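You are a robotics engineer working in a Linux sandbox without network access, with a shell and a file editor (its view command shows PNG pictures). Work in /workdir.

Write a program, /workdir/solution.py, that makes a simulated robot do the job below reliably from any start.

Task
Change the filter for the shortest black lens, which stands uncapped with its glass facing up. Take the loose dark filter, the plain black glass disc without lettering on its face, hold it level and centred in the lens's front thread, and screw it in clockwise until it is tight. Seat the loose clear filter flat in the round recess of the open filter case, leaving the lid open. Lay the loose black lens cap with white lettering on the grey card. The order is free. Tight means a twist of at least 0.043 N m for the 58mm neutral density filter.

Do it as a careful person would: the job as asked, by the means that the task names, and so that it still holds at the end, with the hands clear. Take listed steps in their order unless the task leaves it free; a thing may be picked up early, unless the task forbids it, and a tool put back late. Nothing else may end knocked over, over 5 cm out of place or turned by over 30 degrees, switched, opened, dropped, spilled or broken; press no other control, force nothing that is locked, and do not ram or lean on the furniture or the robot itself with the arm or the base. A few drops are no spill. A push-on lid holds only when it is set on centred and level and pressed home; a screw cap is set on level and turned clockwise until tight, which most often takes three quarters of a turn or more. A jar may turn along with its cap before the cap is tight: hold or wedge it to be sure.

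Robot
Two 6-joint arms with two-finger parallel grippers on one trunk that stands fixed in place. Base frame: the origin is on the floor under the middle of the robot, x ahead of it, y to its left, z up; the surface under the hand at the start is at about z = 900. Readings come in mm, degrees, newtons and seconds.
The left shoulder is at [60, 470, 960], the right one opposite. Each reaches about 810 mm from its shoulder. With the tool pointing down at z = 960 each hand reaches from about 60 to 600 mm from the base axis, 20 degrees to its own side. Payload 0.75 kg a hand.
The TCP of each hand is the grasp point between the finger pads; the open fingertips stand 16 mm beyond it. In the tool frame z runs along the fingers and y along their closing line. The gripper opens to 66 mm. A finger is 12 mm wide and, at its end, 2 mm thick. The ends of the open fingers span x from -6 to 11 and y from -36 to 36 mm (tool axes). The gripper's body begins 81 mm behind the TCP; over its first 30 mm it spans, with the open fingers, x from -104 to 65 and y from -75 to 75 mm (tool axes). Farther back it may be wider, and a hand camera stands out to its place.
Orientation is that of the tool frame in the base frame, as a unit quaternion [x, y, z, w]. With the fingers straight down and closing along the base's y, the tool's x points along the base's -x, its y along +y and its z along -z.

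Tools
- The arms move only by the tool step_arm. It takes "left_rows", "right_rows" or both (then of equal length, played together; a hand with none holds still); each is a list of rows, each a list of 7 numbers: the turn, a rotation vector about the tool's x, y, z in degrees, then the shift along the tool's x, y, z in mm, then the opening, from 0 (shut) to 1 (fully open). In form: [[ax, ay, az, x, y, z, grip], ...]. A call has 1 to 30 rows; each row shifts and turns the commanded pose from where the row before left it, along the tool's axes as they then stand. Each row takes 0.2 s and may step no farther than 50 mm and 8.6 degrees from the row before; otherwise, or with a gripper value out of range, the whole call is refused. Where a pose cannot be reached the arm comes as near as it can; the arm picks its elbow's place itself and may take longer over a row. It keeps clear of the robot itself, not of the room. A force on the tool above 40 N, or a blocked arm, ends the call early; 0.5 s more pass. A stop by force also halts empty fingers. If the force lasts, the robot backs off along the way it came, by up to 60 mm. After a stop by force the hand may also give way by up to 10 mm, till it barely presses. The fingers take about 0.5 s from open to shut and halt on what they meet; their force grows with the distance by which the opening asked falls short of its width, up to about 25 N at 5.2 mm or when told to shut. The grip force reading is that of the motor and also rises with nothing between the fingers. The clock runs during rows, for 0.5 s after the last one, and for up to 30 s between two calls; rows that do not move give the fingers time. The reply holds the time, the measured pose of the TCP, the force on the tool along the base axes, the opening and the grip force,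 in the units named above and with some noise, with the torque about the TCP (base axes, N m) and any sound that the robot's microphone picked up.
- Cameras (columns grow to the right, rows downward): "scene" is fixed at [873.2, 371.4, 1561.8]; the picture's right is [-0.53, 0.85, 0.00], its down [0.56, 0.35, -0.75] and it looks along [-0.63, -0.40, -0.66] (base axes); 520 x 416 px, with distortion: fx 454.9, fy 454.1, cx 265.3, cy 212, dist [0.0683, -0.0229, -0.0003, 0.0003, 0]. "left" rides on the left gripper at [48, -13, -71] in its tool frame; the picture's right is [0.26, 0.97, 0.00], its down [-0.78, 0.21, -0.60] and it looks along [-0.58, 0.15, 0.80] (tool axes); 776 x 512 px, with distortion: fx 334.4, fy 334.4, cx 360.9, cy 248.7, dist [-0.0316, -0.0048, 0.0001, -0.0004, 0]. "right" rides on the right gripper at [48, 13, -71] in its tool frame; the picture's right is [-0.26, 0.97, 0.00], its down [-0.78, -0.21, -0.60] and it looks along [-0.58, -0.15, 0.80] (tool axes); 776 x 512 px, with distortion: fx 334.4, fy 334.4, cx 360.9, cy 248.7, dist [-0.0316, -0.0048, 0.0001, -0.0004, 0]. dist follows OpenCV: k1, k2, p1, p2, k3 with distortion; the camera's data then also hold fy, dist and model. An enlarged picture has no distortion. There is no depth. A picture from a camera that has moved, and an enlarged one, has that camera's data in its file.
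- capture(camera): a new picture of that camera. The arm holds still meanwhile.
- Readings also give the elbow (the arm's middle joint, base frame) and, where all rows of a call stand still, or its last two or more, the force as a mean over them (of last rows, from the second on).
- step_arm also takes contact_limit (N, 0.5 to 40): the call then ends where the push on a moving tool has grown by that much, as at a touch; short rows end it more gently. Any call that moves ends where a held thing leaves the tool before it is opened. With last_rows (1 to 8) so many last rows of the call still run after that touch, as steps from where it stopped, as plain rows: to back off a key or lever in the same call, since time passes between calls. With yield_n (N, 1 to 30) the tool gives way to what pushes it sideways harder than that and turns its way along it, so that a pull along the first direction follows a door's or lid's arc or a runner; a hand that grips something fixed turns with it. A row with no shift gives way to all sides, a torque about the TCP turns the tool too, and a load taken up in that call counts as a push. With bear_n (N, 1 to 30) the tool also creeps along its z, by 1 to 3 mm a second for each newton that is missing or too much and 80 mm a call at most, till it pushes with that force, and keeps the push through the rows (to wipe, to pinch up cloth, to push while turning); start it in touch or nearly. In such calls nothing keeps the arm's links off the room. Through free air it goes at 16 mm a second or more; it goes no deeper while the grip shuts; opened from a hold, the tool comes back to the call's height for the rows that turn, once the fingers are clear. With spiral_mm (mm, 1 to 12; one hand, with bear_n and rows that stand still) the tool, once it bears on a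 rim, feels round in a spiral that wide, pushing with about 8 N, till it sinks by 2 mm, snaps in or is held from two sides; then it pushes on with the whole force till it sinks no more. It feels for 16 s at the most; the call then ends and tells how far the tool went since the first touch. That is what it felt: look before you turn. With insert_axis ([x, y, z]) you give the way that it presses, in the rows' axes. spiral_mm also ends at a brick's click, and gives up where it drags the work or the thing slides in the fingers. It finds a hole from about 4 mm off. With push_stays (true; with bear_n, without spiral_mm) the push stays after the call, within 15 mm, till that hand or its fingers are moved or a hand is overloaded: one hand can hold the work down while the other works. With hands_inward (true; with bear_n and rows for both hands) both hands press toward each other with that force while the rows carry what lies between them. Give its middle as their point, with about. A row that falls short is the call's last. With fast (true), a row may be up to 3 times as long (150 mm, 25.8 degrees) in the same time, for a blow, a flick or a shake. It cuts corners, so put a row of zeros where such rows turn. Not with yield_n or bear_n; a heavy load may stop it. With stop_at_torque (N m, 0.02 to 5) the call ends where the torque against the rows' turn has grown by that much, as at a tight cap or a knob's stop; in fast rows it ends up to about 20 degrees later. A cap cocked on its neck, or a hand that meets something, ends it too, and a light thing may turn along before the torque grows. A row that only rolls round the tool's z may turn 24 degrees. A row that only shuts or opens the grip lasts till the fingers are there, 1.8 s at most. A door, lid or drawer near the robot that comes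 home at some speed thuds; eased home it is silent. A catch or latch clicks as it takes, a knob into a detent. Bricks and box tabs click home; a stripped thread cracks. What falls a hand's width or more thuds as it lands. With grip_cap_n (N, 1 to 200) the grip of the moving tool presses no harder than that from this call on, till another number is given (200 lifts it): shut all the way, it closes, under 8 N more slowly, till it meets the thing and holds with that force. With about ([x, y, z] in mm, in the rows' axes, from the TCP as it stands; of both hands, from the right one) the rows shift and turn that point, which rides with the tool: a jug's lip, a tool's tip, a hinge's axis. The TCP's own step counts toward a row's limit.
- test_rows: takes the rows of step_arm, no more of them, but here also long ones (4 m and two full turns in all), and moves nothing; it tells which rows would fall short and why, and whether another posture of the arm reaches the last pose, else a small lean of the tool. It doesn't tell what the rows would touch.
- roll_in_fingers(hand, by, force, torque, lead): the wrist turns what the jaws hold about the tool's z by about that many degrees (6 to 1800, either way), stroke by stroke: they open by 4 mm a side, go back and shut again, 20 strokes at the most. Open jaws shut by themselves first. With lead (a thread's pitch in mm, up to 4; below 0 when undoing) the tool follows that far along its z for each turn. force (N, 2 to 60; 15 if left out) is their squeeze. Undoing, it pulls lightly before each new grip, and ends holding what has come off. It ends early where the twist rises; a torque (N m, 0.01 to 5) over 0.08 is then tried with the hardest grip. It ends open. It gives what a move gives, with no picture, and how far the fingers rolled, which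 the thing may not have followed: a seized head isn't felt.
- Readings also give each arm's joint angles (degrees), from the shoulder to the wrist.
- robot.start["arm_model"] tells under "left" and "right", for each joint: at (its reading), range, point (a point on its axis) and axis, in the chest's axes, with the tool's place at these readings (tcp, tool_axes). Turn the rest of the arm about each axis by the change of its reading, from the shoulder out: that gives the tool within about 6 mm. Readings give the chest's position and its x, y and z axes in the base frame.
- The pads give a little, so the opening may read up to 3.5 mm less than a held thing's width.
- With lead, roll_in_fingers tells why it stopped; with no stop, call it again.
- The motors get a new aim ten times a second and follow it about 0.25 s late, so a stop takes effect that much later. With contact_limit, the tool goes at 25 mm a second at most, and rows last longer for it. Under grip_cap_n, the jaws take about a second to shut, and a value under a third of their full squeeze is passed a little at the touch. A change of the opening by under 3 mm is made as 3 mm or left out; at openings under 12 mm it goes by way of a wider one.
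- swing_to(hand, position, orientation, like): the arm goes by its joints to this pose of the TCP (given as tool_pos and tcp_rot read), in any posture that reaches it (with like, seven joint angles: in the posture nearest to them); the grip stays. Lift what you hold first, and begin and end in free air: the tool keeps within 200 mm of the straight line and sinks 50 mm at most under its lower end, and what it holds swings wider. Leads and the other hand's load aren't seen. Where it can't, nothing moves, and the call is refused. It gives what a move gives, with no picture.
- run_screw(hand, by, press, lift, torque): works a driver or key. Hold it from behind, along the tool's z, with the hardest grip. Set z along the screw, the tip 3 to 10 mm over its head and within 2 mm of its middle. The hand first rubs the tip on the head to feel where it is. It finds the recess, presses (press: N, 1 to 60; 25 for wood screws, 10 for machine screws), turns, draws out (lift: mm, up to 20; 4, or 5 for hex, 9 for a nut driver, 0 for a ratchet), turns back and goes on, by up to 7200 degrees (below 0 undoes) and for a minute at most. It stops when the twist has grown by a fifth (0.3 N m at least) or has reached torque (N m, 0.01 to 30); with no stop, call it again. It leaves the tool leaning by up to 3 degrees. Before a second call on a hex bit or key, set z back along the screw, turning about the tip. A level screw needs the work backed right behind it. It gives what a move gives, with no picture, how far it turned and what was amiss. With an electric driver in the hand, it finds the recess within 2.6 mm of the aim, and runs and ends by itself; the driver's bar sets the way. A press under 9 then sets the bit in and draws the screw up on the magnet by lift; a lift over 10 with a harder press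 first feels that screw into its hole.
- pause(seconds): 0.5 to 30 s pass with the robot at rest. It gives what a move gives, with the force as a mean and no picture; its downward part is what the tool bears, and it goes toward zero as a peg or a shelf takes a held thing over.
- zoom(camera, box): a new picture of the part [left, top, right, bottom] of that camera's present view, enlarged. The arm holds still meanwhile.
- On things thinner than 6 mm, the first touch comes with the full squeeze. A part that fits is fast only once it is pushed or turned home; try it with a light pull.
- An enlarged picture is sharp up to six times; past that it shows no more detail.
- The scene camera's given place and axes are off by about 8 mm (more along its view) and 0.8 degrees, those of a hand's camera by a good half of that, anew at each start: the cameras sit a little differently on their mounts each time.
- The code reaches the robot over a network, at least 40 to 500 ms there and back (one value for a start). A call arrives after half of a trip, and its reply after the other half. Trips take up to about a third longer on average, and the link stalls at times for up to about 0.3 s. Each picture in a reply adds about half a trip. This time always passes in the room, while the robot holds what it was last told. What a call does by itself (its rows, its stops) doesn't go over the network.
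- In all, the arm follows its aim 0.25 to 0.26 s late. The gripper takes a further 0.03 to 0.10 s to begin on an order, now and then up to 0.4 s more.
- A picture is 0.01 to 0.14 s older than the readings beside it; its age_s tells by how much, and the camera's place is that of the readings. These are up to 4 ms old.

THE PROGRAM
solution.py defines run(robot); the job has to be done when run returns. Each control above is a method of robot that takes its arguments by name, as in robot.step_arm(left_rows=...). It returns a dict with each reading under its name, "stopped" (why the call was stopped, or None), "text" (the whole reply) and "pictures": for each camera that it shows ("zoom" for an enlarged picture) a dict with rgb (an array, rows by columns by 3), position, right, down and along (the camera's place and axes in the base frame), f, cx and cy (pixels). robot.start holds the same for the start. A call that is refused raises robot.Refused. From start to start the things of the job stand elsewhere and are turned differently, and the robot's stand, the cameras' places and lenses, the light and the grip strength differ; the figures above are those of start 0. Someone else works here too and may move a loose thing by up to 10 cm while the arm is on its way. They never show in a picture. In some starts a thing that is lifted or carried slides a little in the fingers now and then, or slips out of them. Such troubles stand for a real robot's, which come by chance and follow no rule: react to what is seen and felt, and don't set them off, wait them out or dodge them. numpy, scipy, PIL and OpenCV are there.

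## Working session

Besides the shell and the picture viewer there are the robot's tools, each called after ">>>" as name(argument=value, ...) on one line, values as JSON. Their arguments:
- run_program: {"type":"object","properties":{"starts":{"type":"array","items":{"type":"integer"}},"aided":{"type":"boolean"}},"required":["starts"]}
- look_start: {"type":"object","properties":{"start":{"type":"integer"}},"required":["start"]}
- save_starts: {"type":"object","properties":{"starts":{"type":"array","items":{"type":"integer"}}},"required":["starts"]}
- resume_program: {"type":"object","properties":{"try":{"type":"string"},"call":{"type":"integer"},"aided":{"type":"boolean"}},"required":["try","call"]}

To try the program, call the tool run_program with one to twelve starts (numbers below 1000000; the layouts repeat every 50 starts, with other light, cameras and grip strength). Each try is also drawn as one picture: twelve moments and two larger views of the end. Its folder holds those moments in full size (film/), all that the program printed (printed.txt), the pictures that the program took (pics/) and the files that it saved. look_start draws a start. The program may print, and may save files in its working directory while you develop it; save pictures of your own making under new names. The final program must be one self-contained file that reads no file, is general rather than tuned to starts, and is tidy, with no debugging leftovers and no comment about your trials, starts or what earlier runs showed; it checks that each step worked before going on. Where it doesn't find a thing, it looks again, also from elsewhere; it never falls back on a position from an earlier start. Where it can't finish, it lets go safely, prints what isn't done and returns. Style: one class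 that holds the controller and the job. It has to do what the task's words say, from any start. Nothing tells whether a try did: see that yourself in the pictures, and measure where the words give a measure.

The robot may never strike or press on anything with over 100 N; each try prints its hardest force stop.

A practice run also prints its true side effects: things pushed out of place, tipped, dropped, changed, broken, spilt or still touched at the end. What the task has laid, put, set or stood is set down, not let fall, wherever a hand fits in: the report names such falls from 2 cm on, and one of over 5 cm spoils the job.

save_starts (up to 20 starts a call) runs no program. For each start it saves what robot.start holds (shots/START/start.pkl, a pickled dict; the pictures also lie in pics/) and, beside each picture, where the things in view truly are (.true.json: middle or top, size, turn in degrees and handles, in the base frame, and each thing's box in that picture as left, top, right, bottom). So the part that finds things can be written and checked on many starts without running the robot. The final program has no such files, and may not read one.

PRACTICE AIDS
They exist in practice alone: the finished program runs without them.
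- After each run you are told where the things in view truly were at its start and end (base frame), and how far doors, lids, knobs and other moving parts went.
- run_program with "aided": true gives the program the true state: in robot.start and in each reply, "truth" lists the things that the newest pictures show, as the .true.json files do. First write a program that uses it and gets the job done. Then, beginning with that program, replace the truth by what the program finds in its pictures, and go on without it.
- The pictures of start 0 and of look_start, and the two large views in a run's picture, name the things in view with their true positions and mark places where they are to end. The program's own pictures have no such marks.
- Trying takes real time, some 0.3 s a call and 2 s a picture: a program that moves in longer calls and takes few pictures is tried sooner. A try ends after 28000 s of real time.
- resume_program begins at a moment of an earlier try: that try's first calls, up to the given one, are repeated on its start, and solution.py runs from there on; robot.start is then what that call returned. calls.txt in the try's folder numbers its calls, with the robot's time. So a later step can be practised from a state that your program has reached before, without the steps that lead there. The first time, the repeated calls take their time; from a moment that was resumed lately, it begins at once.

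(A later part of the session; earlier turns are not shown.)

```bash
cd /workdir; cat dev/mk.sh; cat dev/sum.sh; cat dev/tr.sh; wc -l dev/p1.py dev/p2.py dev/p3.py; cat dev/p3.py
```

```text
cd /workdir/dev; cat p1.py p2.py p3.py "$@" > ../solution.py; python3 -c "import ast;ast.parse(open('/workdir/solution.py').read())"
# sum.sh run start : key lines
grep -h "!!\|inspect_case\|inspect_dark\|tighten\|run_in\|check_hold\|take_off\|lower" /workdir/runs/$1_start$2/trace.txt | sed 's/  */ /g; s/\[ /[/g' | cut -c1-${3:-130}
grep -B3 "tighten" /workdir/runs/$1_start$2/trace.txt | grep roll | sed 's/  */ /g; s/\[ /[/g' | cut -c1-170
python3 - <<F
import pickle
L=pickle.load(open('/workdir/runs/$1_start$2/log.pkl','rb')); t=L[-1][3]['truth']
print({n:(t[n]['tilt'],t[n]['foot_top_z']) for n in ('clear','cap','dark') if n in t})
F
# tr.sh run start from to : compact trace
awk -v a=$3 -v b=$4 '$1>=a && $1<=b' /workdir/runs/$1_start$2/trace.txt | grep -v "^ *[0-9]* t *[0-9]* *\(look\|grasp\)" | sed 's/  */ /g; s/\[ /[/g; s/\. \]/]/g' | cut -c1-${5:-190}
  419 dev/p1.py
  188 dev/p2.py
  635 dev/p3.py
 1242 total


class Setback(Exception):
    """A step didn't go as it should."""


class FilterChange:
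    """Moves the arms and does the job."""

    def __init__(self, robot):
        self.robot, self.readings = robot, {}
        self.places = {}                     # where the things on the table were last seen
        self.origins = {}                    # where each disc was picked up
        self.wood = np.zeros(MIDDLE.shape[:2], bool)      # where the table's top has been seen
        self.lens = on_table((0, 0))         # the lens's foot, as last measured from close by
        self.lens_seen = False               # whether the last such look has found it
        self.screwed = 0.0                   # how far the dark filter has been turned since it was set on
        self.slid = False                    # whether the lens has been slid nearer
        self.arms = [new_arm(name, robot.start) for name in SIDE]
        self.note(robot.start)

    # ------------------------------------------------------------------------------------- moving

    def note(self, reply):
        self.readings.update(reply)
        for arm in self.arms:
            arm.q = refine(arm, np.array(self.readings[arm.name + "_joint angles"])[JOINTS],
                           self.readings[arm.name + "_tool_pos"],
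                           Rotation.from_quat(self.readings[arm.name + "_tcp_rot"]).as_matrix())
        return reply

    def command(self, arm, aim):
        """Give the joints an absolute command near where they stand; tells why they stopped, if they did."""
        position, axes, _ = forward(arm, aim)
        reply = self.note(self.robot.swing_to(hand=arm.name, position=position.tolist(),
                                              orientation=Rotation.from_matrix(axes).as_quat().tolist(),
                                              like=self.readings[arm.name + "_joint angles"]))
        arm.aim = None if reply["stopped"] else aim
        return reply["stopped"]

    def rest(self, arm, push=0.0, roll=0.0):
        """Put the command in the middle of the joints' friction, where nothing creeps, or push and twist from there."""
        if self.command(arm, arm.q + lead(arm, arm.q) + push * PRESS + roll * arm.spin * np.eye(6)[5]):
            raise Setback(f"the {arm.name} arm doesn't come to rest")

    def play(self, arm, rows, **options):
        """Run rows of six numbers with the arm's present opening; tells why they stopped, if they did."""
        rows = [[*map(float, row), arm.grip] for row in rows]
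        for first in range(0, len(rows), 30):
            reply = self.note(self.robot.step_arm(**{arm.name + "_rows": rows[first:first + 30]}, **options))
            if reply["stopped"]:
                arm.aim = None
                return reply["stopped"]
        return None

    def move(self, arm, position, axes, pace):
        """Go straight to a true pose; tells the way each joint last turned, or None if the move was stopped."""
        if arm.aim is None:
            self.rest(arm)
        arm.parked = False
        path, ways = straight_path(arm, position, axes, pace)
        aims = path + lead(arm, path, ways)
        if np.linalg.norm(position - tool_pose(arm, arm.q)[0]) < 4 and np.abs(path[-1] - arm.q).max() < 3:
            stopped = self.command(arm, aims[-1])
        else:
            poses = [forward(arm, aim) for aim in (arm.aim, *aims)]
            arm.aim = aims[-1]
            stopped = self.play(arm, [row for ends in zip(poses, poses[1:]) for row in rows_between(*ends)] + [np.zeros(6)])
        if arm.held and not self.holds(arm):
            raise Setback(f"the {arm.held.name} has slipped out")
        return None if stopped else ways[-1]

    def reach(self, arm, tip, axes, within=5.0, pace=25.0, upright=1.4):
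        """Bring the fingertips within some mm of a point, or upright times that in height, correcting as needed.

        The less exact the pose has to be, the farther it keeps from the arm's full stretch, where
        friction reads as a force large enough to stop a move.
        """
        position, axes = leaning(arm, tip, axes, np.clip(5 * within, STRETCH, 25))

        def miss_by():
            now, facing = tips(arm)
            return max(np.linalg.norm((now - tip)[:2]), abs(now[2] - tip[2]) / upright,
                       0.7 * np.linalg.norm(turned(facing @ axes.T)))

        trim, hindered = arm.trim, 0
        for attempt in range(30):
            ways = self.move(arm, position, axes, pace)
            if ways is not None:
                learn_lead(arm, ways)
                if miss_by() < within * max(1, attempt / 12):
                    self.rest(arm)
                    if miss_by() < 1.2 * within * max(1, attempt / 12):
                        return
            hindered = hindered + 1 if ways is None or miss_by() > within + 1.5 else 0
            if hindered > 4:
                break
        arm.trim = trim
        raise Setback("the hand doesn't come to its place")

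    def rise(self, arm, height=CRUISE):
        tip, axes = tips(arm)
        if tip[2] < TABLE + height - 10:
            self.reach(arm, on_table(tip, height), axes, pace=15.0)

    def park(self, arm):
        if not arm.parked:
            self.rise(arm)
            self.reach(arm, on_table((250, 470 * SIDE[arm.name]), 210), attitude(0), within=15.0)
            arm.parked = True

    def travel(self, arm, spot, axes, height=CRUISE):
        """Go over a spot, high above all things and with the other arm out of the way."""
        self.park(self.arms[arm is self.arms[0]])
        self.rise(arm)
        self.reach(arm, on_table(spot, height), axes)

    def roll(self, arm, by, pace, **options):
        """Turn the hand clockwise about its own axis; tells how far it went."""
        start, count = arm.q[5], int(abs(by) / pace) + 1
        arm.aim = arm.aim + np.eye(6)[5] * by * arm.spin
        self.play(arm, [[0, 0, by / count, 0, 0, 0]] * count, **options)
        return arm.spin * (arm.q[5] - start)

    def twist(self, arm):
        """The torque that works against a clockwise roll, the wrist's own friction included."""
        return -Rotation.from_quat(self.readings[arm.name + "_tcp_rot"]).inv().apply(self.readings[arm.name + "_moment"])[2]

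    def holds(self, arm):
        """Whether the shut fingers stand a disc's width apart."""
        return arm.grip == 0 and 54.5 < self.readings[arm.name + "_finger_gap"] < 63.5

    def shut(self, arm):
        arm.grip = 0.0
        self.play(arm, np.zeros((7, 6)), grip_cap_n=SQUEEZE)
        if not self.holds(arm):
            raise Setback("the fingers didn't close on the disc")

    def release(self, arm):
        arm.grip, arm.held = 1.0, None
        self.play(arm, np.zeros((4, 6)))

    # ------------------------------------------------------------------------------------ looking

    def remember(self, found, eye, axes):
        """Note where things are, and tell which; nothing is taken to have jumped farther than someone would move it."""
        noted = {}
        for name, fit in found.items():
            spot = on_plane(eye, axes, fit.centre)
            if name not in self.places or np.linalg.norm(spot - self.places[name].spot) < 140:
                noted[name], self.places[name] = fit, placed(spot, axes @ fit.axes)
        return noted

    def snap(self, arm, box=None):
        """A picture by a hand's camera, or of a part of its view; it is taken again if the arm was still settling."""
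        for _ in range(3):
            reply = self.robot.zoom(camera=arm.name, box=box) if box else self.robot.capture(camera=arm.name)
            pic = picture(reply["pictures"]["zoom" if box else arm.name])
            position, axes, _ = forward(arm, arm.q)
            if abs((position + axes @ arm.eye - pic.eye)[2]) < 0.8:
                break
            self.note(self.robot.pause(seconds=0.5))
        return pic

    def close_up(self, arm, centre, size):
        """An enlarged picture of what lies within size mm of a point in the camera's frame."""
        whole = arm.camera.size
        half = min(size * arm.camera.f[0] / centre[2] / whole[1], 0.49) * whole
        middle = np.clip(pixels(arm.camera, centre), half, whole - half)
        return self.snap(arm, np.append(middle - half, middle + half).astype(int).tolist())

    def look(self, arm, wanted=None):
        """Find the things in view; a wanted disc that has been carried may also have fallen on one of them."""
        pic = self.snap(arm)
        hide_fingers(pic, *camera_mount(arm))
        eye, axes = camera_pose(arm, arm.q)
        found = self.remember(detect(pic, eye, axes, 450, 1 if arm.calibrated else 4), eye, axes)
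        if wanted in self.origins and wanted not in found:
            fit = find_fallen(pic, eye, axes, wanted, self.places[wanted].spot, found)
            if fit:
                found[wanted], self.places[wanted] = fit, placed(eye + axes @ fit.centre, axes @ fit.axes)
        if arm.calibrated:
            self.wood |= sample(pic.yellow, pixels(pic, (MIDDLE - eye) @ axes)) > 0.5 * np.nanpercentile(pic.yellow, 85)
        return found

    def look_out(self, arm, lookout):
        x, y, yaw = lookout
        self.travel(arm, (x, y * SIDE[arm.name]), attitude(yaw * SIDE[arm.name]), 190)
        self.look(arm)

    def look_at_scene(self, raw, names):
        pic = picture(raw)
        found = detect(pic, pic.eye, pic.axes, 1500, 1)
        self.remember({name: found[name] for name in names if name in found}, pic.eye, pic.axes)

    def spot_of(self, name):
        """Where a thing was last seen; if that isn't known, both hands and the scene camera search."""
        for arm in sorted(self.arms, key=lambda arm: arm.parked):
            for lookout in LOOKOUTS:
                if name not in self.places:
                    self.look_out(arm, lookout)
        if name not in self.places:
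            for arm in self.arms:
                self.park(arm)
            self.look_at_scene(self.robot.capture(camera="scene")["pictures"]["scene"], [name])
        if name not in self.places:
            raise Setback(f"the {name} isn't to be found")
        return self.places[name].spot

    def taken(self, name):
        """Whether a disc has been picked up and not been seen on the table since."""
        return name in self.origins and name not in self.places

    def nearest_arm(self, name):
        spot = self.spot_of(name)
        return min(self.arms, key=lambda arm: distance(arm, spot))

    def locate(self, arm, name):
        """Look at a thing from above, if need be from two more sides, and tell where it is now."""
        spot = self.spot_of(name)
        for swing, short, height in ((0, 0, CRUISE), (25, 70, 160), (-70, 40, 140)):
            yaw = bearing(arm, spot) + swing
            self.travel(arm, spot - (short + RIMS[name].radius) * heading(yaw), attitude(yaw), height)
            if name in self.look(arm, name):
                return self.places[name].spot
        del self.places[name]
        raise Setback(f"the {name} is no longer where it was")

    def measure(self, arm, shape, spot, frame, slack, least, pic=None, **doubts):
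        """Fit a shape that is thought to stand at a spot; least is the share of its outline that has to show."""
        if pic is None:
            eye, axes = camera_pose(arm, arm.q)
            pic = self.close_up(arm, (spot + UP * shape.height - eye) @ axes, shape.radius + slack + 6)
        eye, axes = camera_pose(arm, arm.q)
        fit = fit_outline(pic, shape, (spot - eye) @ axes, axes.T @ frame, slack, **doubts)
        if fit is None or fit.share < least:
            raise Setback("a thing isn't where it was expected")
        fit.pic, fit.up = pic, axes @ fit.axes[:, 2]
        fit.spot = eye + axes @ fit.centre + shape.height * (fit.up - frame[:, 2])
        return fit

    def survey(self, arm):
        """Calibrate an arm on its own fingertips and on two things that it sees from several sides."""
        marks, seen = [], []
        for lookout in LOOKOUTS:
            self.look_out(arm, lookout)
            marks = [name for name in ("dark", "clear", "case", "cap")
                     if name in self.places and distance(arm, self.places[name].spot) < 610]
            if len(marks) > 1:
                break
        for mark, swing, lean, short, height in VIEWS * 2 * bool(marks):
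            if len(seen) >= len(VIEWS) and arm.fingers:
                break
            name = marks[mark % len(marks)]
            spot = self.places[name].spot
            yaw = bearing(arm, spot) + swing
            self.travel(arm, spot - short * heading(yaw), attitude(yaw, lean), height)
            if not arm.fingers:
                eye, gaze = camera_mount(arm)
                arm.fingers = fit_fingers(self.close_up(arm, ([3, 0, 8] - eye) @ gaze, 38), eye, gaze, 12)
            rough = self.look(arm).get(name)
            if rough:
                pic = self.close_up(arm, rough.centre, RIMS[name].radius + 12)
                fit = fit_outline(pic, RIMS[name], rough.centre, rough.axes, 2.5)
                if fit and fit.share > 0.65:
                    seen.append(SimpleNamespace(name=name, q=arm.q, fit=fit))
        if len(seen) < 4 or not arm.fingers:
            raise Setback(f"the {arm.name} hand saw too little to calibrate itself")
        calibrate(arm, seen)
        self.look_out(arm, LOOKOUTS[0])

    # ----------------------------------------------------------------------------------- planning

    def room(self, points, ignored):
        """How far points are from each thing that is in the way; the case's lid may lie on either side."""
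        things = {name: (place.spot, *BULK[name]) for name, place in self.places.items() if name not in ignored}
        for side in (-1, 1) if "case" in things else ():
            things["lid", side] = (things["case"][0] + 78 * side * heading(self.places["case"].yaw), 50, 11)
        return {name: np.maximum(np.linalg.norm((points - spot)[:, :2], axis=1) - radius, points[:, 2] - TABLE - height).min()
< truncated lines 296-344 >
...------------------------------ handling

    def grasp(self, arm, name, spot, axes, lean):
        """Close the fingers on a disc that has just been measured."""
        self.reach(arm, gripping(name, spot, axes), axes, within=0.7, pace=5.0, upright=1.0)
        self.shut(arm)
        tip, axes = tips(arm)
        arm.held = SimpleNamespace(name=name, lean=lean, foot=(spot - tip) @ axes, frame=axes.T)

    def pick(self, arm, name, lean):
        spot, slant = self.locate(arm, name), self.places[name].slant
        axes = self.way_in(arm, name, spot, lean, up=slant[:, 2])
        if axes is None:
            raise Setback(f"the {name} is out of this hand's reach")
        self.travel(arm, spot, axes)
        self.reach(arm, gripping(name, spot, axes) + UP * (HOVER + 4), axes, within=2.0, pace=15.0)
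        fit = self.measure(arm, RIMS[name], spot, slant, 5 if spot[2] == TABLE else 3, 0.45, tilt=1.0)
        if face_of(fit.pic, fit) not in (name, None):
            del self.places[name]
            raise Setback(f"this is not the {name}")
        self.grasp(arm, name, fit.spot, axes, lean)
        self.origins[name] = fit.spot
        del self.places[name]
        self.rise(arm, 30)
        self.check_hold(arm)

    def fetch(self, name, takers):
        """Get a disc into the first hand of these (arm, lean) that can take it; if none can, lay it nearer first."""
        for _ in range(2):
            spot = self.spot_of(name)
            for arm, lean in takers:
                if self.way_in(arm, name, spot, lean) is not None:
                    self.pick(arm, name, lean)
                    return arm, lean
            between, (arm, lean) = self.bare_spot(name, self.ways(name, spot), takers)
            self.pick(arm, name, lean)
            self.set_down(arm, between)
        raise Setback(f"the {name} doesn't come within reach")

    def check_hold(self, arm, pic=None):
        """Measure how a disc sits in the fingers."""
        tip, axes = tips(arm)
        held = arm.held
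        fit = self.measure(arm, RIMS[held.name], tip + axes @ held.foot, axes @ held.frame, 4, 0.45, pic)
        held.foot = (fit.spot - tip) @ axes
        tilt = np.degrees(np.linalg.norm(np.cross(fit.up @ axes, held.frame[:, 2])))
        if tilt > (9 if held.name == "cap" else 4):
            raise Setback(f"the {held.name} has tipped in the fingers")
        if held.foot[2] > RIMS[held.name].height - 2.2:
            raise Setback(f"the {held.name} has slid to the ends of the fingers")

    def carry(self, arm, spot, axes, within, pace=5.0, upright=1.4):
        """Bring the foot of the held disc to a spot."""
        self.reach(arm, spot - axes @ arm.held.foot, axes, within, pace, upright)

    def set_down(self, arm, spot):
        """Lay the held disc on the table or the card."""
        name, (tip, axes) = arm.held.name, tips(arm)
        if np.linalg.norm(tip - spot) > 45:
            axes = self.way_in(arm, name, spot, arm.held.lean)
            if axes is None:
                raise Setback(f"there is no way to lay the {name} down")
            self.travel(arm, spot, axes)
        self.carry(arm, spot + UP * 12, axes, 2.5, pace=15.0)
        self.carry(arm, spot + UP * 2, axes, 2.0, pace=3.0)
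        self.release(arm)
        self.places[name] = placed(on_table(spot))
        self.rise(arm)

    def lower(self, arm):
        """Let the hand sink where it is, till what it holds is borne by something."""
        for _ in range(30):
            height = tips(arm)[0][2]
            self.rest(arm, push=1.6)
            if height - tips(arm)[0][2] < 1.0:
                return

    def recover(self):
        """After a setback, lay what a hand holds on the table, go up with open fingers, and look for what has fallen."""
        for arm in self.arms:
            if arm.held and self.holds(arm):
                spot, way = self.origins[arm.held.name], [(arm, arm.held.lean)]
                try:
                    self.set_down(arm, spot if spot[2] < TABLE + 1.5 else self.bare_spot(arm.held.name, way, way)[0])
                except Setback:
                    if self.holds(arm):
                        self.lower(arm)
            lost, arm.held = arm.held, None
            if arm.grip < 1:
                if self.readings[arm.name + "_finger_gap"] < 50:
                    self.rise(arm)
                self.rest(arm)
                self.release(arm)
            self.rise(arm)
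            if lost:
                self.places[lost.name] = placed(on_table(tips(arm)[0]))
                self.locate(arm, lost.name)

    # ------------------------------------------------------------------------ the cap and the case

    def calibrate_arms(self):
        for arm in self.arms:
            if not arm.calibrated:
                self.survey(arm)

    def lay_cap(self):
        arm = self.nearest_arm("card")
        top = self.locate(arm, "card") + UP * RIMS["card"].height
        for _ in range(4):
            arm, _ = self.fetch("cap", self.ways("cap", top))
            self.set_down(arm, top)
            top = self.locate(arm, "card") + UP * RIMS["card"].height
            offset = (self.locate(arm, "cap") - top) @ turn([0, 0, self.places["card"].yaw])
            if (np.abs(offset[:2]) < RIMS["card"].half - 32).all():
                return
        raise Setback("the cap doesn't lie wholly on the card")

    def measure_case(self, arm, spot, least):
        """The middle of the recess's floor, and the picture that shows it."""
        fit = self.measure(arm, RIMS["case"], spot, turn([0, 0, self.places["case"].yaw]), 5, least, tilt=0.5, rise=1.0)
        return fit.spot + RECESS, fit.pic

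    def inspect_case(self, arm, spot):
        """How far the clear filter lies off the middle of the recess, from each of two sides that it is seen from."""
        offsets = []
        for swing in (60, -60):
            self.travel(arm, spot, attitude(bearing(arm, spot) + swing))
            floor, pic = self.measure_case(arm, spot, 0.5)
            foot = find_glass(pic, *camera_pose(arm, arm.q), "clear", floor, 0.0)
            if foot is not None:
                offsets.append(foot - floor)
        return offsets

    def set_in_case(self, arm, spot, axes, allowance):
        """Set the held filter into the recess, allowing for how far it is apt to land off its aim."""
        self.carry(arm, spot + UP * 13, axes, 1.2, pace=10.0)
        floor, pic = self.measure_case(arm, spot, 0.4)
        tip, facing = tips(arm)
        foot = find_glass(pic, *camera_pose(arm, arm.q), "clear", tip + facing @ arm.held.foot, 2.0)
        if foot is None:
            raise Setback("the clear filter has shifted in the fingers")
        arm.held.foot = (foot - tip) @ facing
        self.carry(arm, floor - allowance + UP * 5, axes, 0.8, upright=2.0)
        self.carry(arm, floor - allowance + UP * max(1.4, 4.0 - arm.held.foot[2]), axes, 0.4, upright=2.0)
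        self.release(arm)

    def seat_clear(self):
        spot = self.locate(self.nearest_arm("case"), "case")
        takers = self.ways("clear", spot + RECESS, "case")
        (arm, lean), allowance = takers[0], np.zeros(3)
        for times_set in range(6):
            offsets = self.inspect_case(arm, spot) if self.taken("clear") else []
            if times_set and offsets and np.linalg.norm(offsets, axis=1).max() < PLAY:
                return
            if not offsets:
                arm, lean = self.fetch("clear", takers)
            offset = np.mean(offsets or [np.zeros(3)], 0)
            slope = 0.1 * offset / max(np.linalg.norm(offset), 6)      # off the middle, it rides up on the recess's edge
            axes = self.way_in(arm, "clear", spot + RECESS, lean, "case", UP - slope)
            if axes is None:
                raise Setback("there is no way into the case")
            self.travel(arm, spot, axes)
            if offsets:
                allowance += np.clip(0.5 * offset, -0.6, 0.6) * bool(times_set)
                self.reach(arm, spot + UP * 28, axes, within=2.0, pace=15.0)
                floor = self.measure_case(arm, spot, 0.4)[0]
                self.grasp(arm, "clear", floor + offset + UP * (0.7 + 25 * np.linalg.norm(slope)), axes, lean)
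            self.set_in_case(arm, spot, axes, allowance)
        raise Setback("the clear filter doesn't sink into the recess")

    # ----------------------------------------------------------------------------------- the lens

    def hover_over_lens(self, arm, way=1):
        """Go just above the lens, with the wrist wound up for a stroke clockwise (way 1) or back; tells that attitude."""
        mouth, ahead = self.lens + MOUTH, bearing(arm, self.lens)
        q = joints_for(arm, *leaning(arm, mouth, attitude(ahead), STRETCH))
        axes = attitude(ahead + way * STROKE / 2 + arm.spin * q[5])
        self.rise(arm, MOUTH[2] + HOVER + 4)
        self.reach(arm, mouth + UP * (HOVER + 2), axes, within=2.0, pace=10.0, upright=2.0)
        return axes

    def measure_lens(self, arm, bare=False):
        """Measure where the lens stands, and its height if the dark filter hides no part of it; tells the picture."""
        slack, least, doubt = (4, 0.7, 1.0) if bare else (6, 0.36, 0.02)
        self.lens_seen = False
        fit = self.measure(arm, RIMS["lens"], self.lens, np.eye(3), slack, least, tilt=doubt, rise=doubt)
        self.lens, self.lens_seen = fit.spot, True
        self.places["lens"].spot = on_table(self.lens)
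        return fit.pic

    def inspect_dark(self, arm):
        """From the lens's mouth to the foot of the dark filter; None if that isn't on the lens."""
        pic = self.measure_lens(arm)
        foot = find_glass(pic, *camera_pose(arm, arm.q), "dark", self.lens + MOUTH - UP, 2.5)
        return None if foot is None else foot - self.lens - MOUTH

    def grip_dark(self, arm, offset, axes):
        self.reach(arm, self.lens + MOUTH + np.append(offset[:2], 2.7), axes, within=0.9, pace=3.0, upright=1.0)
        self.shut(arm)

    def run_in(self, arm):
        """Turn the gripped filter by a stroke, and let go; a lens that stands far off is slid nearer by its filter."""
        self.rest(arm, PUSH)
        self.screwed += self.roll(arm, min(STROKE, THREAD - self.screwed), 11.5, stop_at_torque=0.06)
        self.rest(arm)
        excess = distance(arm, self.lens) - EASY_REACH
        offset = self.inspect_dark(arm) if excess > 8 and not self.slid else None
        if offset is not None and offset[2] < -0.4:
            self.slid = True
            tip, axes = tips(arm)
            self.reach(arm, tip - min(excess, 30) * heading(bearing(arm, tip)), axes, within=2.5, pace=4.0)
            self.rest(arm, PUSH)
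            self.rest(arm)
            self.lens[:2] += (tips(arm)[0] - tip)[:2]
        self.release(arm)

    def tighten(self, arm):
        """Turn the gripped filter bit by bit, and let go; tells whether it has stood the twist that counts as tight.

        Fingertips that come near the lens's rim might turn the lens itself, so their twist doesn't count.
        """
        firm = 0
        for step in range(int(STROKE / 10)):
            if step % 6 == 0:
                self.rest(arm, PUSH + np.clip((self.screwed - THREAD - 40) / 300, 0, 0.6), roll=0.5)
            self.screwed += self.roll(arm, 10, 4.0)
            if (tips(arm)[0] - self.lens - MOUTH)[2] < 0.9:
                break
            firm = firm + 1 if self.twist(arm) > TIGHT else 0
            if firm == 3:
                break
        self.rest(arm, roll=0.6)
        self.release(arm)
        return firm == 3

    def set_on_lens(self, arm):
        """Set the held filter level and centred on the lens's thread, and give it its first stroke."""
        axes, self.screwed = self.hover_over_lens(arm), 0.0
        self.check_hold(arm, self.measure_lens(arm))
        self.carry(arm, self.lens + MOUTH + UP * 7, axes, 1.2, upright=2.0)
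        self.carry(arm, self.lens + MOUTH + UP * 1.5, axes, 0.7, upright=2.4)
        arm.held = None
        self.run_in(arm)

    def take_off_lens(self, arm, offset):
        """Undo a filter that hasn't caught the thread as it should, and keep it in the hand."""
        for left in np.arange(1.1 * min(self.screwed, THREAD + 60), 0, -STROKE):
            self.grip_dark(arm, offset, self.hover_over_lens(arm, -1))
            self.rest(arm, PUSH)
            self.roll(arm, -min(left, STROKE), 11.5)
            self.rest(arm)
            self.release(arm)
        self.grip_dark(arm, offset, self.hover_over_lens(arm))
        tip, axes = tips(arm)
        arm.held = SimpleNamespace(name="dark", lean=0, foot=np.array([0, 0, (tip - self.lens - MOUTH)[2]]), frame=axes.T)

    def screw_in_dark(self):
        arm, tight = self.nearest_arm("lens"), False
        if self.lens_seen:
            self.travel(arm, self.lens, attitude(bearing(arm, self.lens)))
        else:
            self.lens[:2] = self.locate(arm, "lens")[:2]
        for _ in range(12):
            axes = self.hover_over_lens(arm)
            offset = self.inspect_dark(arm) if self.taken("dark") else None
            felt_tight, tight = tight, False
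            if offset is None:
                self.measure_lens(arm, bare=True)
                self.fetch("dark", [(arm, 0)])
                self.travel(arm, self.lens, attitude(bearing(arm, self.lens)))
                self.set_on_lens(arm)
            elif np.linalg.norm(offset[:2]) > 1.2 or (offset[2] > -0.8 and (felt_tight or self.screwed > 2 * THREAD)):
                self.take_off_lens(arm, offset)
                self.set_on_lens(arm)
            elif felt_tight:
                return
            elif self.screwed < THREAD - 50:
                self.grip_dark(arm, offset, axes)
                self.run_in(arm)
            else:
                self.grip_dark(arm, offset, axes)
                tight = self.tighten(arm)
        raise Setback("the dark filter doesn't get tight")

    # ------------------------------------------------------------------------------------ the job

    def clear_away(self):
        for arm in self.arms:
            self.park(arm)

    def run(self):
        self.look_at_scene(self.robot.start["pictures"]["scene"], ("lens", "case", "card"))
        for task, step in (("calibrate the arms", self.calibrate_arms), ("lay the cap on the card", self.lay_cap),
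                           ("seat the clear filter in the case", self.seat_clear),
                           ("screw in the dark filter", self.screw_in_dark), ("take the hands away", self.clear_away)):
            for _ in range(8):
                try:
                    self.recover()
                    step()
                    break
                except (Setback, self.robot.Refused, np.linalg.LinAlgError) as setback:
                    print(f"Trying to {task}: {setback}")
            else:
                print(f"Not done: {task}")


def run(robot):
    FilterChange(robot).run()
```

```bash
cd /workdir; sed -n 292,348p dev/p3.py; cat dev/p2.py
```

```text
            cost = sum(max(25 - gap, 0) ** 2 for gap in room.values()) + 0.1 * abs(swing) + (250 * axes[:, 1] @ up) ** 2
            if target == "case":
                cost += 150 * np.cos(np.radians(2 * (bearing(arm, spot) + swing - self.places["case"].yaw))) ** 2
            if room.get("lens", 99) > 6:
                options.append((cost, position, axes))
        for _, position, axes in sorted(options, key=lambda option: option[0]):
            if joints_for(arm, position + 8 * UP, axes, spare=22) is not None:
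                return axes
        return None

    def ways(self, name, spot, target=None):
        """The arms and leans with which a disc can be held at a spot, the most upright first."""
        ways = [(arm, lean) for lean in LEANS for arm in sorted(self.arms, key=lambda arm: distance(arm, spot))
                if self.way_in(arm, name, spot, lean, target) is not None]
        if not ways:
            raise Setback(f"no hand can hold the {name} there")
        return [(arm, lean) for arm, lean in ways if lean <= ways[0][1] + 8]

    def bare_spot(self, name, givers, takers):
        """A roomy spot on the table where one of the givers can lay a disc for one of the takers, and that giver."""
        bare = cv2.erode(self.wood.astype(np.uint8), cv2.getStructuringElement(cv2.MORPH_ELLIPSE, (9, 9)), borderValue=0)
        rooms = [(min(self.room(spot[None], (name,)).values(), default=99), spot) for spot in MIDDLE[bare > 0]]
        spots = [spot for room, spot in sorted(rooms, key=lambda r: 0.02 * abs(r[1][1]) - min(r[0], 70)) if room > 36]

        def suits(spot, arm, lean):
            axes = attitude(bearing(arm, spot), lean)
            return (joints_for(arm, spot - TIP * axes[:, 2] + 12 * UP, axes, spare=22) is not None
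                    and self.way_in(arm, name, spot, lean) is not None)

        for taker in takers:
            for giver in givers:
                for spot in spots:
                    if suits(spot, *giver) and suits(spot, *taker):
                        return spot, giver
        raise Setback(f"there is no free place for the {name}")

    # ----------------------------------------------------------------------------------- handling

    def grasp(self, arm, name, spot, axes, lean):
        """Close the fingers on a disc that has just been measured."""
        self.reach(arm, gripping(name, spot, axes), axes, within=0.7, pace=5.0, upright=1.0)
        self.shut(arm)
        tip, axes = tips(arm)
        arm.held = SimpleNamespace(name=name, lean=lean, foot=(spot - tip) @ axes, frame=axes.T)

    def pick(self, arm, name, lean):
        spot, slant = self.locate(arm, name), self.places[name].slant
        axes = self.way_in(arm, name, spot, lean, up=slant[:, 2])
        if axes is None:
            raise Setback(f"the {name} is out of this hand's reach")
        self.travel(arm, spot, axes)
        self.reach(arm, gripping(name, spot, axes) + UP * (HOVER + 4), axes, within=2.0, pace=15.0)
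        fit = self.measure(arm, RIMS[name], spot, slant, 5 if spot[2] == TABLE else 3, 0.45, tilt=1.0)
        if face_of(fit.pic, fit) not in (name, None):
            del self.places[name]
            raise Setback(f"this is not the {name}")
        self.grasp(arm, name, fit.spot, axes, lean)


# --------------------------------------------------------------------------------------------- arms

def new_arm(name, start):
    """What is known of an arm: its model, its errors so far, and what its camera has seen."""
    model = start["arm_model"][name]
    chest = np.array(start["chest position"])
    axis = np.array(model["axis"])[JOINTS]
    tool, camera = Rotation.from_quat(start[name + "_tcp_rot"]).as_matrix(), picture(start["pictures"][name])
    return SimpleNamespace(
        name=name, at=np.array(model["at"])[JOINTS], range=np.array(model["range"])[JOINTS],
        point=np.array(model["point"])[JOINTS] + chest, axis=unit(axis), tcp=model["tcp"] + chest,
        axes=Rotation.from_matrix(np.transpose(model["tool_axes"])).as_matrix(),
        spin=np.sign(axis[5] @ model["tool_axes"][2]),
        camera=camera, eye=(camera.eye - start[name + "_tool_pos"]) @ tool, gaze=tool.T @ camera.axes,
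        errors=np.zeros(len(ERROR_SIZES)), fingers=None, calibrated=False, parked=False,
        q=None, aim=None, trim=np.zeros((2, 6)), grip=1.0, held=None)


def forward(arm, q):
    """Position and axes of the tool by the bare model, and their derivatives by the joints."""
    spins = turn(((q - arm.at)[..., None] * arm.axis).reshape(-1, 3)).reshape(q.shape + (3, 3))
    shift, axes, points, lines = np.zeros(q.shape[:-1] + (3,)), np.eye(3), [], []
    for i, point in enumerate(arm.point):
        points.append(shift + axes @ point)
        axes = axes @ spins[..., i, :, :]
        lines.append(axes @ arm.axis[i])
        shift = points[-1] - axes @ point
    position, lines = shift + axes @ arm.tcp, np.array(lines)
    slopes = np.concatenate([np.radians(np.cross(lines, position - np.array(points))), lines], -1)
    return position, axes @ arm.axes, slopes.T


def refine(arm, q, position, axes):
    """Joint angles near q that agree with a pose as it is read, which is finer than they are."""
    now, facing, slopes = forward(arm, q)
    off = np.append(position - now, turned(axes @ facing.T))
    return q + np.linalg.solve(slopes.T @ slopes + np.eye(6), slopes.T @ off)


def tool_pose(arm, q, errors=None):
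    """Where the tool truly is at these joint readings."""
    errors = arm.errors if errors is None else errors
    position, axes, _ = forward(arm, q + errors[:6])
    base = turn(errors[6:9])
    return (position - arm.point[1]) @ base.T + arm.point[1] + errors[9:12], base @ axes


def camera_mount(arm, errors=None):
    """Place and axes of a hand's camera in its tool frame."""
    errors = arm.errors if errors is None else errors
    return arm.eye + errors[12:15], turn(errors[15:18]) @ arm.gaze


def camera_pose(arm, q, errors=None):
    position, axes = tool_pose(arm, q, errors)
    eye, gaze = camera_mount(arm, errors)
    return position + axes @ eye, axes @ gaze


def joints_for(arm, position, axes, near=None, spare=STRETCH / 2):
    """The joint readings at which the tool truly has this pose, or None if that leaves less reach to spare."""
    base = turn(arm.errors[6:9])
    position, axes = (position - arm.point[1] - arm.errors[9:12]) @ base + arm.point[1], base.T @ axes
    links = np.linalg.norm(np.diff([arm.point[1], arm.point[2], arm.point[4], arm.tcp], axis=0), axis=1)
    if np.linalg.norm(position - links[2] * axes[:, 2] - arm.point[1]) > links[0] + links[1] - spare:
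        return None
    q = arm.at if near is None else near + arm.errors[:6]
    for _ in range(40):
        now, turned_to, slopes = forward(arm, q)
        step = np.linalg.lstsq(slopes, np.append(position - now, turned(axes @ turned_to.T)), rcond=None)[0]
        q = q + step / max(1.0, np.abs(step[:5]).max() / 12)
        if np.abs(step).max() < 1e-3:
            q = (q - arm.errors[:6] + 180) % 360 - 180
            return q if (np.abs(q - arm.range.mean(1)) < np.ptp(arm.range, axis=1) / 2 - min(spare, STRETCH)).all() else None
    return None


def bearing(arm, spot):
    return np.degrees(np.arctan2(spot[1] - arm.point[1, 1], spot[0] - arm.point[1, 0]))


def distance(arm, spot):
    return np.linalg.norm((spot - arm.point[1])[:2])


def tips(arm):
    """The point between the fingertips, and the tool's axes."""
    position, axes = tool_pose(arm, arm.q)
    return position + TIP * axes[:, 2], axes


def leaning(arm, tip, axes, spare):
    """The tool's pose with the fingertips at a point, leaning outward as far as the arm's reach needs."""
    for lean in np.arange(0, 45, 0.5):
        tilted = turn(-lean * heading(bearing(arm, tip) + 90)) @ axes
        if joints_for(arm, tip - TIP * tilted[:, 2], tilted, spare=spare) is not None:
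            return tip - TIP * tilted[:, 2], tilted
    raise Setback("a place is out of reach")


def gripping(name, spot, axes):
    """The point between the fingertips when they hold a disc that has its foot at a spot."""
    along, over = GRIPS[name]
    return spot + UP * over - along * axes[:, 0]


def on_plane(eye, axes, point):
    """The place on the table of what a camera sees at a point."""
    ray = axes @ point
    return on_table(eye + ray * (TABLE - eye[2]) / ray[2])


def calibrate(arm, seen):
    """Estimate the errors of an arm's readings and of its camera's mount from what it has seen."""
    q, centres = np.array([s.q for s in seen]), np.array([s.fit.centre for s in seen])
    frames = np.array([s.fit.axes for s in seen])
    weights = np.array([np.linalg.cholesky(np.linalg.inv(s.fit.cover + FLOOR)).T for s in seen])

    def misses(x, marks, scale):
        errors, spots = x[:18], np.column_stack([x[18:].reshape(-1, 2), np.full(marks.max() + 1, TABLE)])
        eyes, axes = camera_pose(arm, q, errors)
        up = np.degrees(np.einsum("ni,nij->nj", axes[:, 2], frames))
        off = np.column_stack([np.einsum("ni,nij->nj", spots[marks] - eyes, axes) - centres, -up[:, 1], up[:, 0]])
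        parts = [scale * soften(np.einsum("nij,nj->ni", weights, off).ravel() / scale), errors / ERROR_SIZES]
        if arm.fingers:
            ends, directions = arm.fingers
            eye, gaze = camera_mount(arm, errors)
            planes = unit(np.cross(ends[:, 0] - eye, ends[:, 1] - ends[:, 0]))
            parts.append((directions @ gaze.T * planes).sum(1) / 0.003)
        return np.concatenate(parts)

    for jump, scale in ((70.0, 20.0), (70.0, 4.0), (5.0, 2.0)):
        spots, marks, latest = [], [], {}
        for s in seen:
            spot = on_plane(*camera_pose(arm, s.q), s.fit.centre)[:2]
            if s.name not in latest or np.linalg.norm(spot - spots[latest[s.name]]) > jump:
                latest[s.name] = len(spots)
                spots.append(spot)
            marks.append(latest[s.name])
        fit = least_squares(misses, np.append(arm.errors, spots), args=(np.array(marks), scale),
                            method="lm", x_scale="jac", max_nfev=600, ftol=1e-4)
        arm.errors = fit.x[:18]
    arm.calibrated = True


def straight_path(arm, position, axes, pace):
    """Joint angles along a smooth, straight way to a true pose, and the way each joint turns there."""
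    goal = joints_for(arm, position, axes)
    start, facing = tool_pose(arm, arm.q)
    bend = np.arccos(min(facing[:, 2] @ axes[:, 2], 1))
    swing = np.degrees(np.cross(facing[:, 2], axes[:, 2])) / np.sinc(bend / np.pi)
    roll = turned((turn(swing) @ facing).T @ axes)[2]
    roll += 360 * round((arm.spin * (goal[5] - arm.q[5]) - roll) / 360)
    count = int(1.5 * max(np.linalg.norm(position - start) / pace, np.degrees(bend) / 4, abs(roll) / 8)) + 1
    shares = 0.5 - 0.5 * np.cos(np.linspace(0, np.pi, count + 1))
    path = [arm.q]
    for share in shares[1:-1]:
        q = joints_for(arm, start + share * (position - start),
                       turn(share * swing) @ facing @ turn([0, 0, share * roll]), path[-1])
        path.append(arm.q + share * (goal - arm.q) if q is None else q)
    path = np.array(path + [goal])
    rates = np.diff(path, axis=0) / np.diff(shares)[:, None]
    return path, (np.sign(rates) * (np.abs(rates) > STILL))[[0, *range(count)]]


def lead(arm, q, ways=0):
    """By how much the command has to lead the joints at q, against gravity and against friction on their ways."""
    radius = np.linalg.norm((forward(arm, q)[0] - arm.point[1])[..., :2], axis=-1)
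    lag = LAG + arm.trim + radius[..., None, None] * LAG_PER_MM
    return lag.mean(-2) + ways * np.diff(lag, axis=-2)[..., 0, :] / 2


def learn_lead(arm, ways):
    """Trim the lead by how far the last move has left the tool from its goal."""
    slopes = forward(arm, arm.q)[2] * np.repeat([1, 3], 3)[:, None]
    short = arm.aim - lead(arm, arm.q, ways) - arm.q
    short = np.linalg.solve(slopes.T @ slopes + 2 * np.eye(6), slopes.T @ slopes @ short)
    gain = np.where(ways == [[-1], [1]], 0.45, 0.2)
    arm.trim = np.clip(arm.trim + gain * np.clip(short, -0.5, 0.5), -0.7, 0.7)


def rows_between(start, end):
    """Rows, without the opening, that take the command from one pose to another."""
    spin, shift = turned(start[1].T @ end[1]), (end[0] - start[0]) @ start[1]
    count = int(max(np.linalg.norm(spin) / 8.5, np.linalg.norm(shift) / 48)) + 1
    return [np.append(spin, shift @ turn(spin * i / count)) / count for i in range(count)]
```

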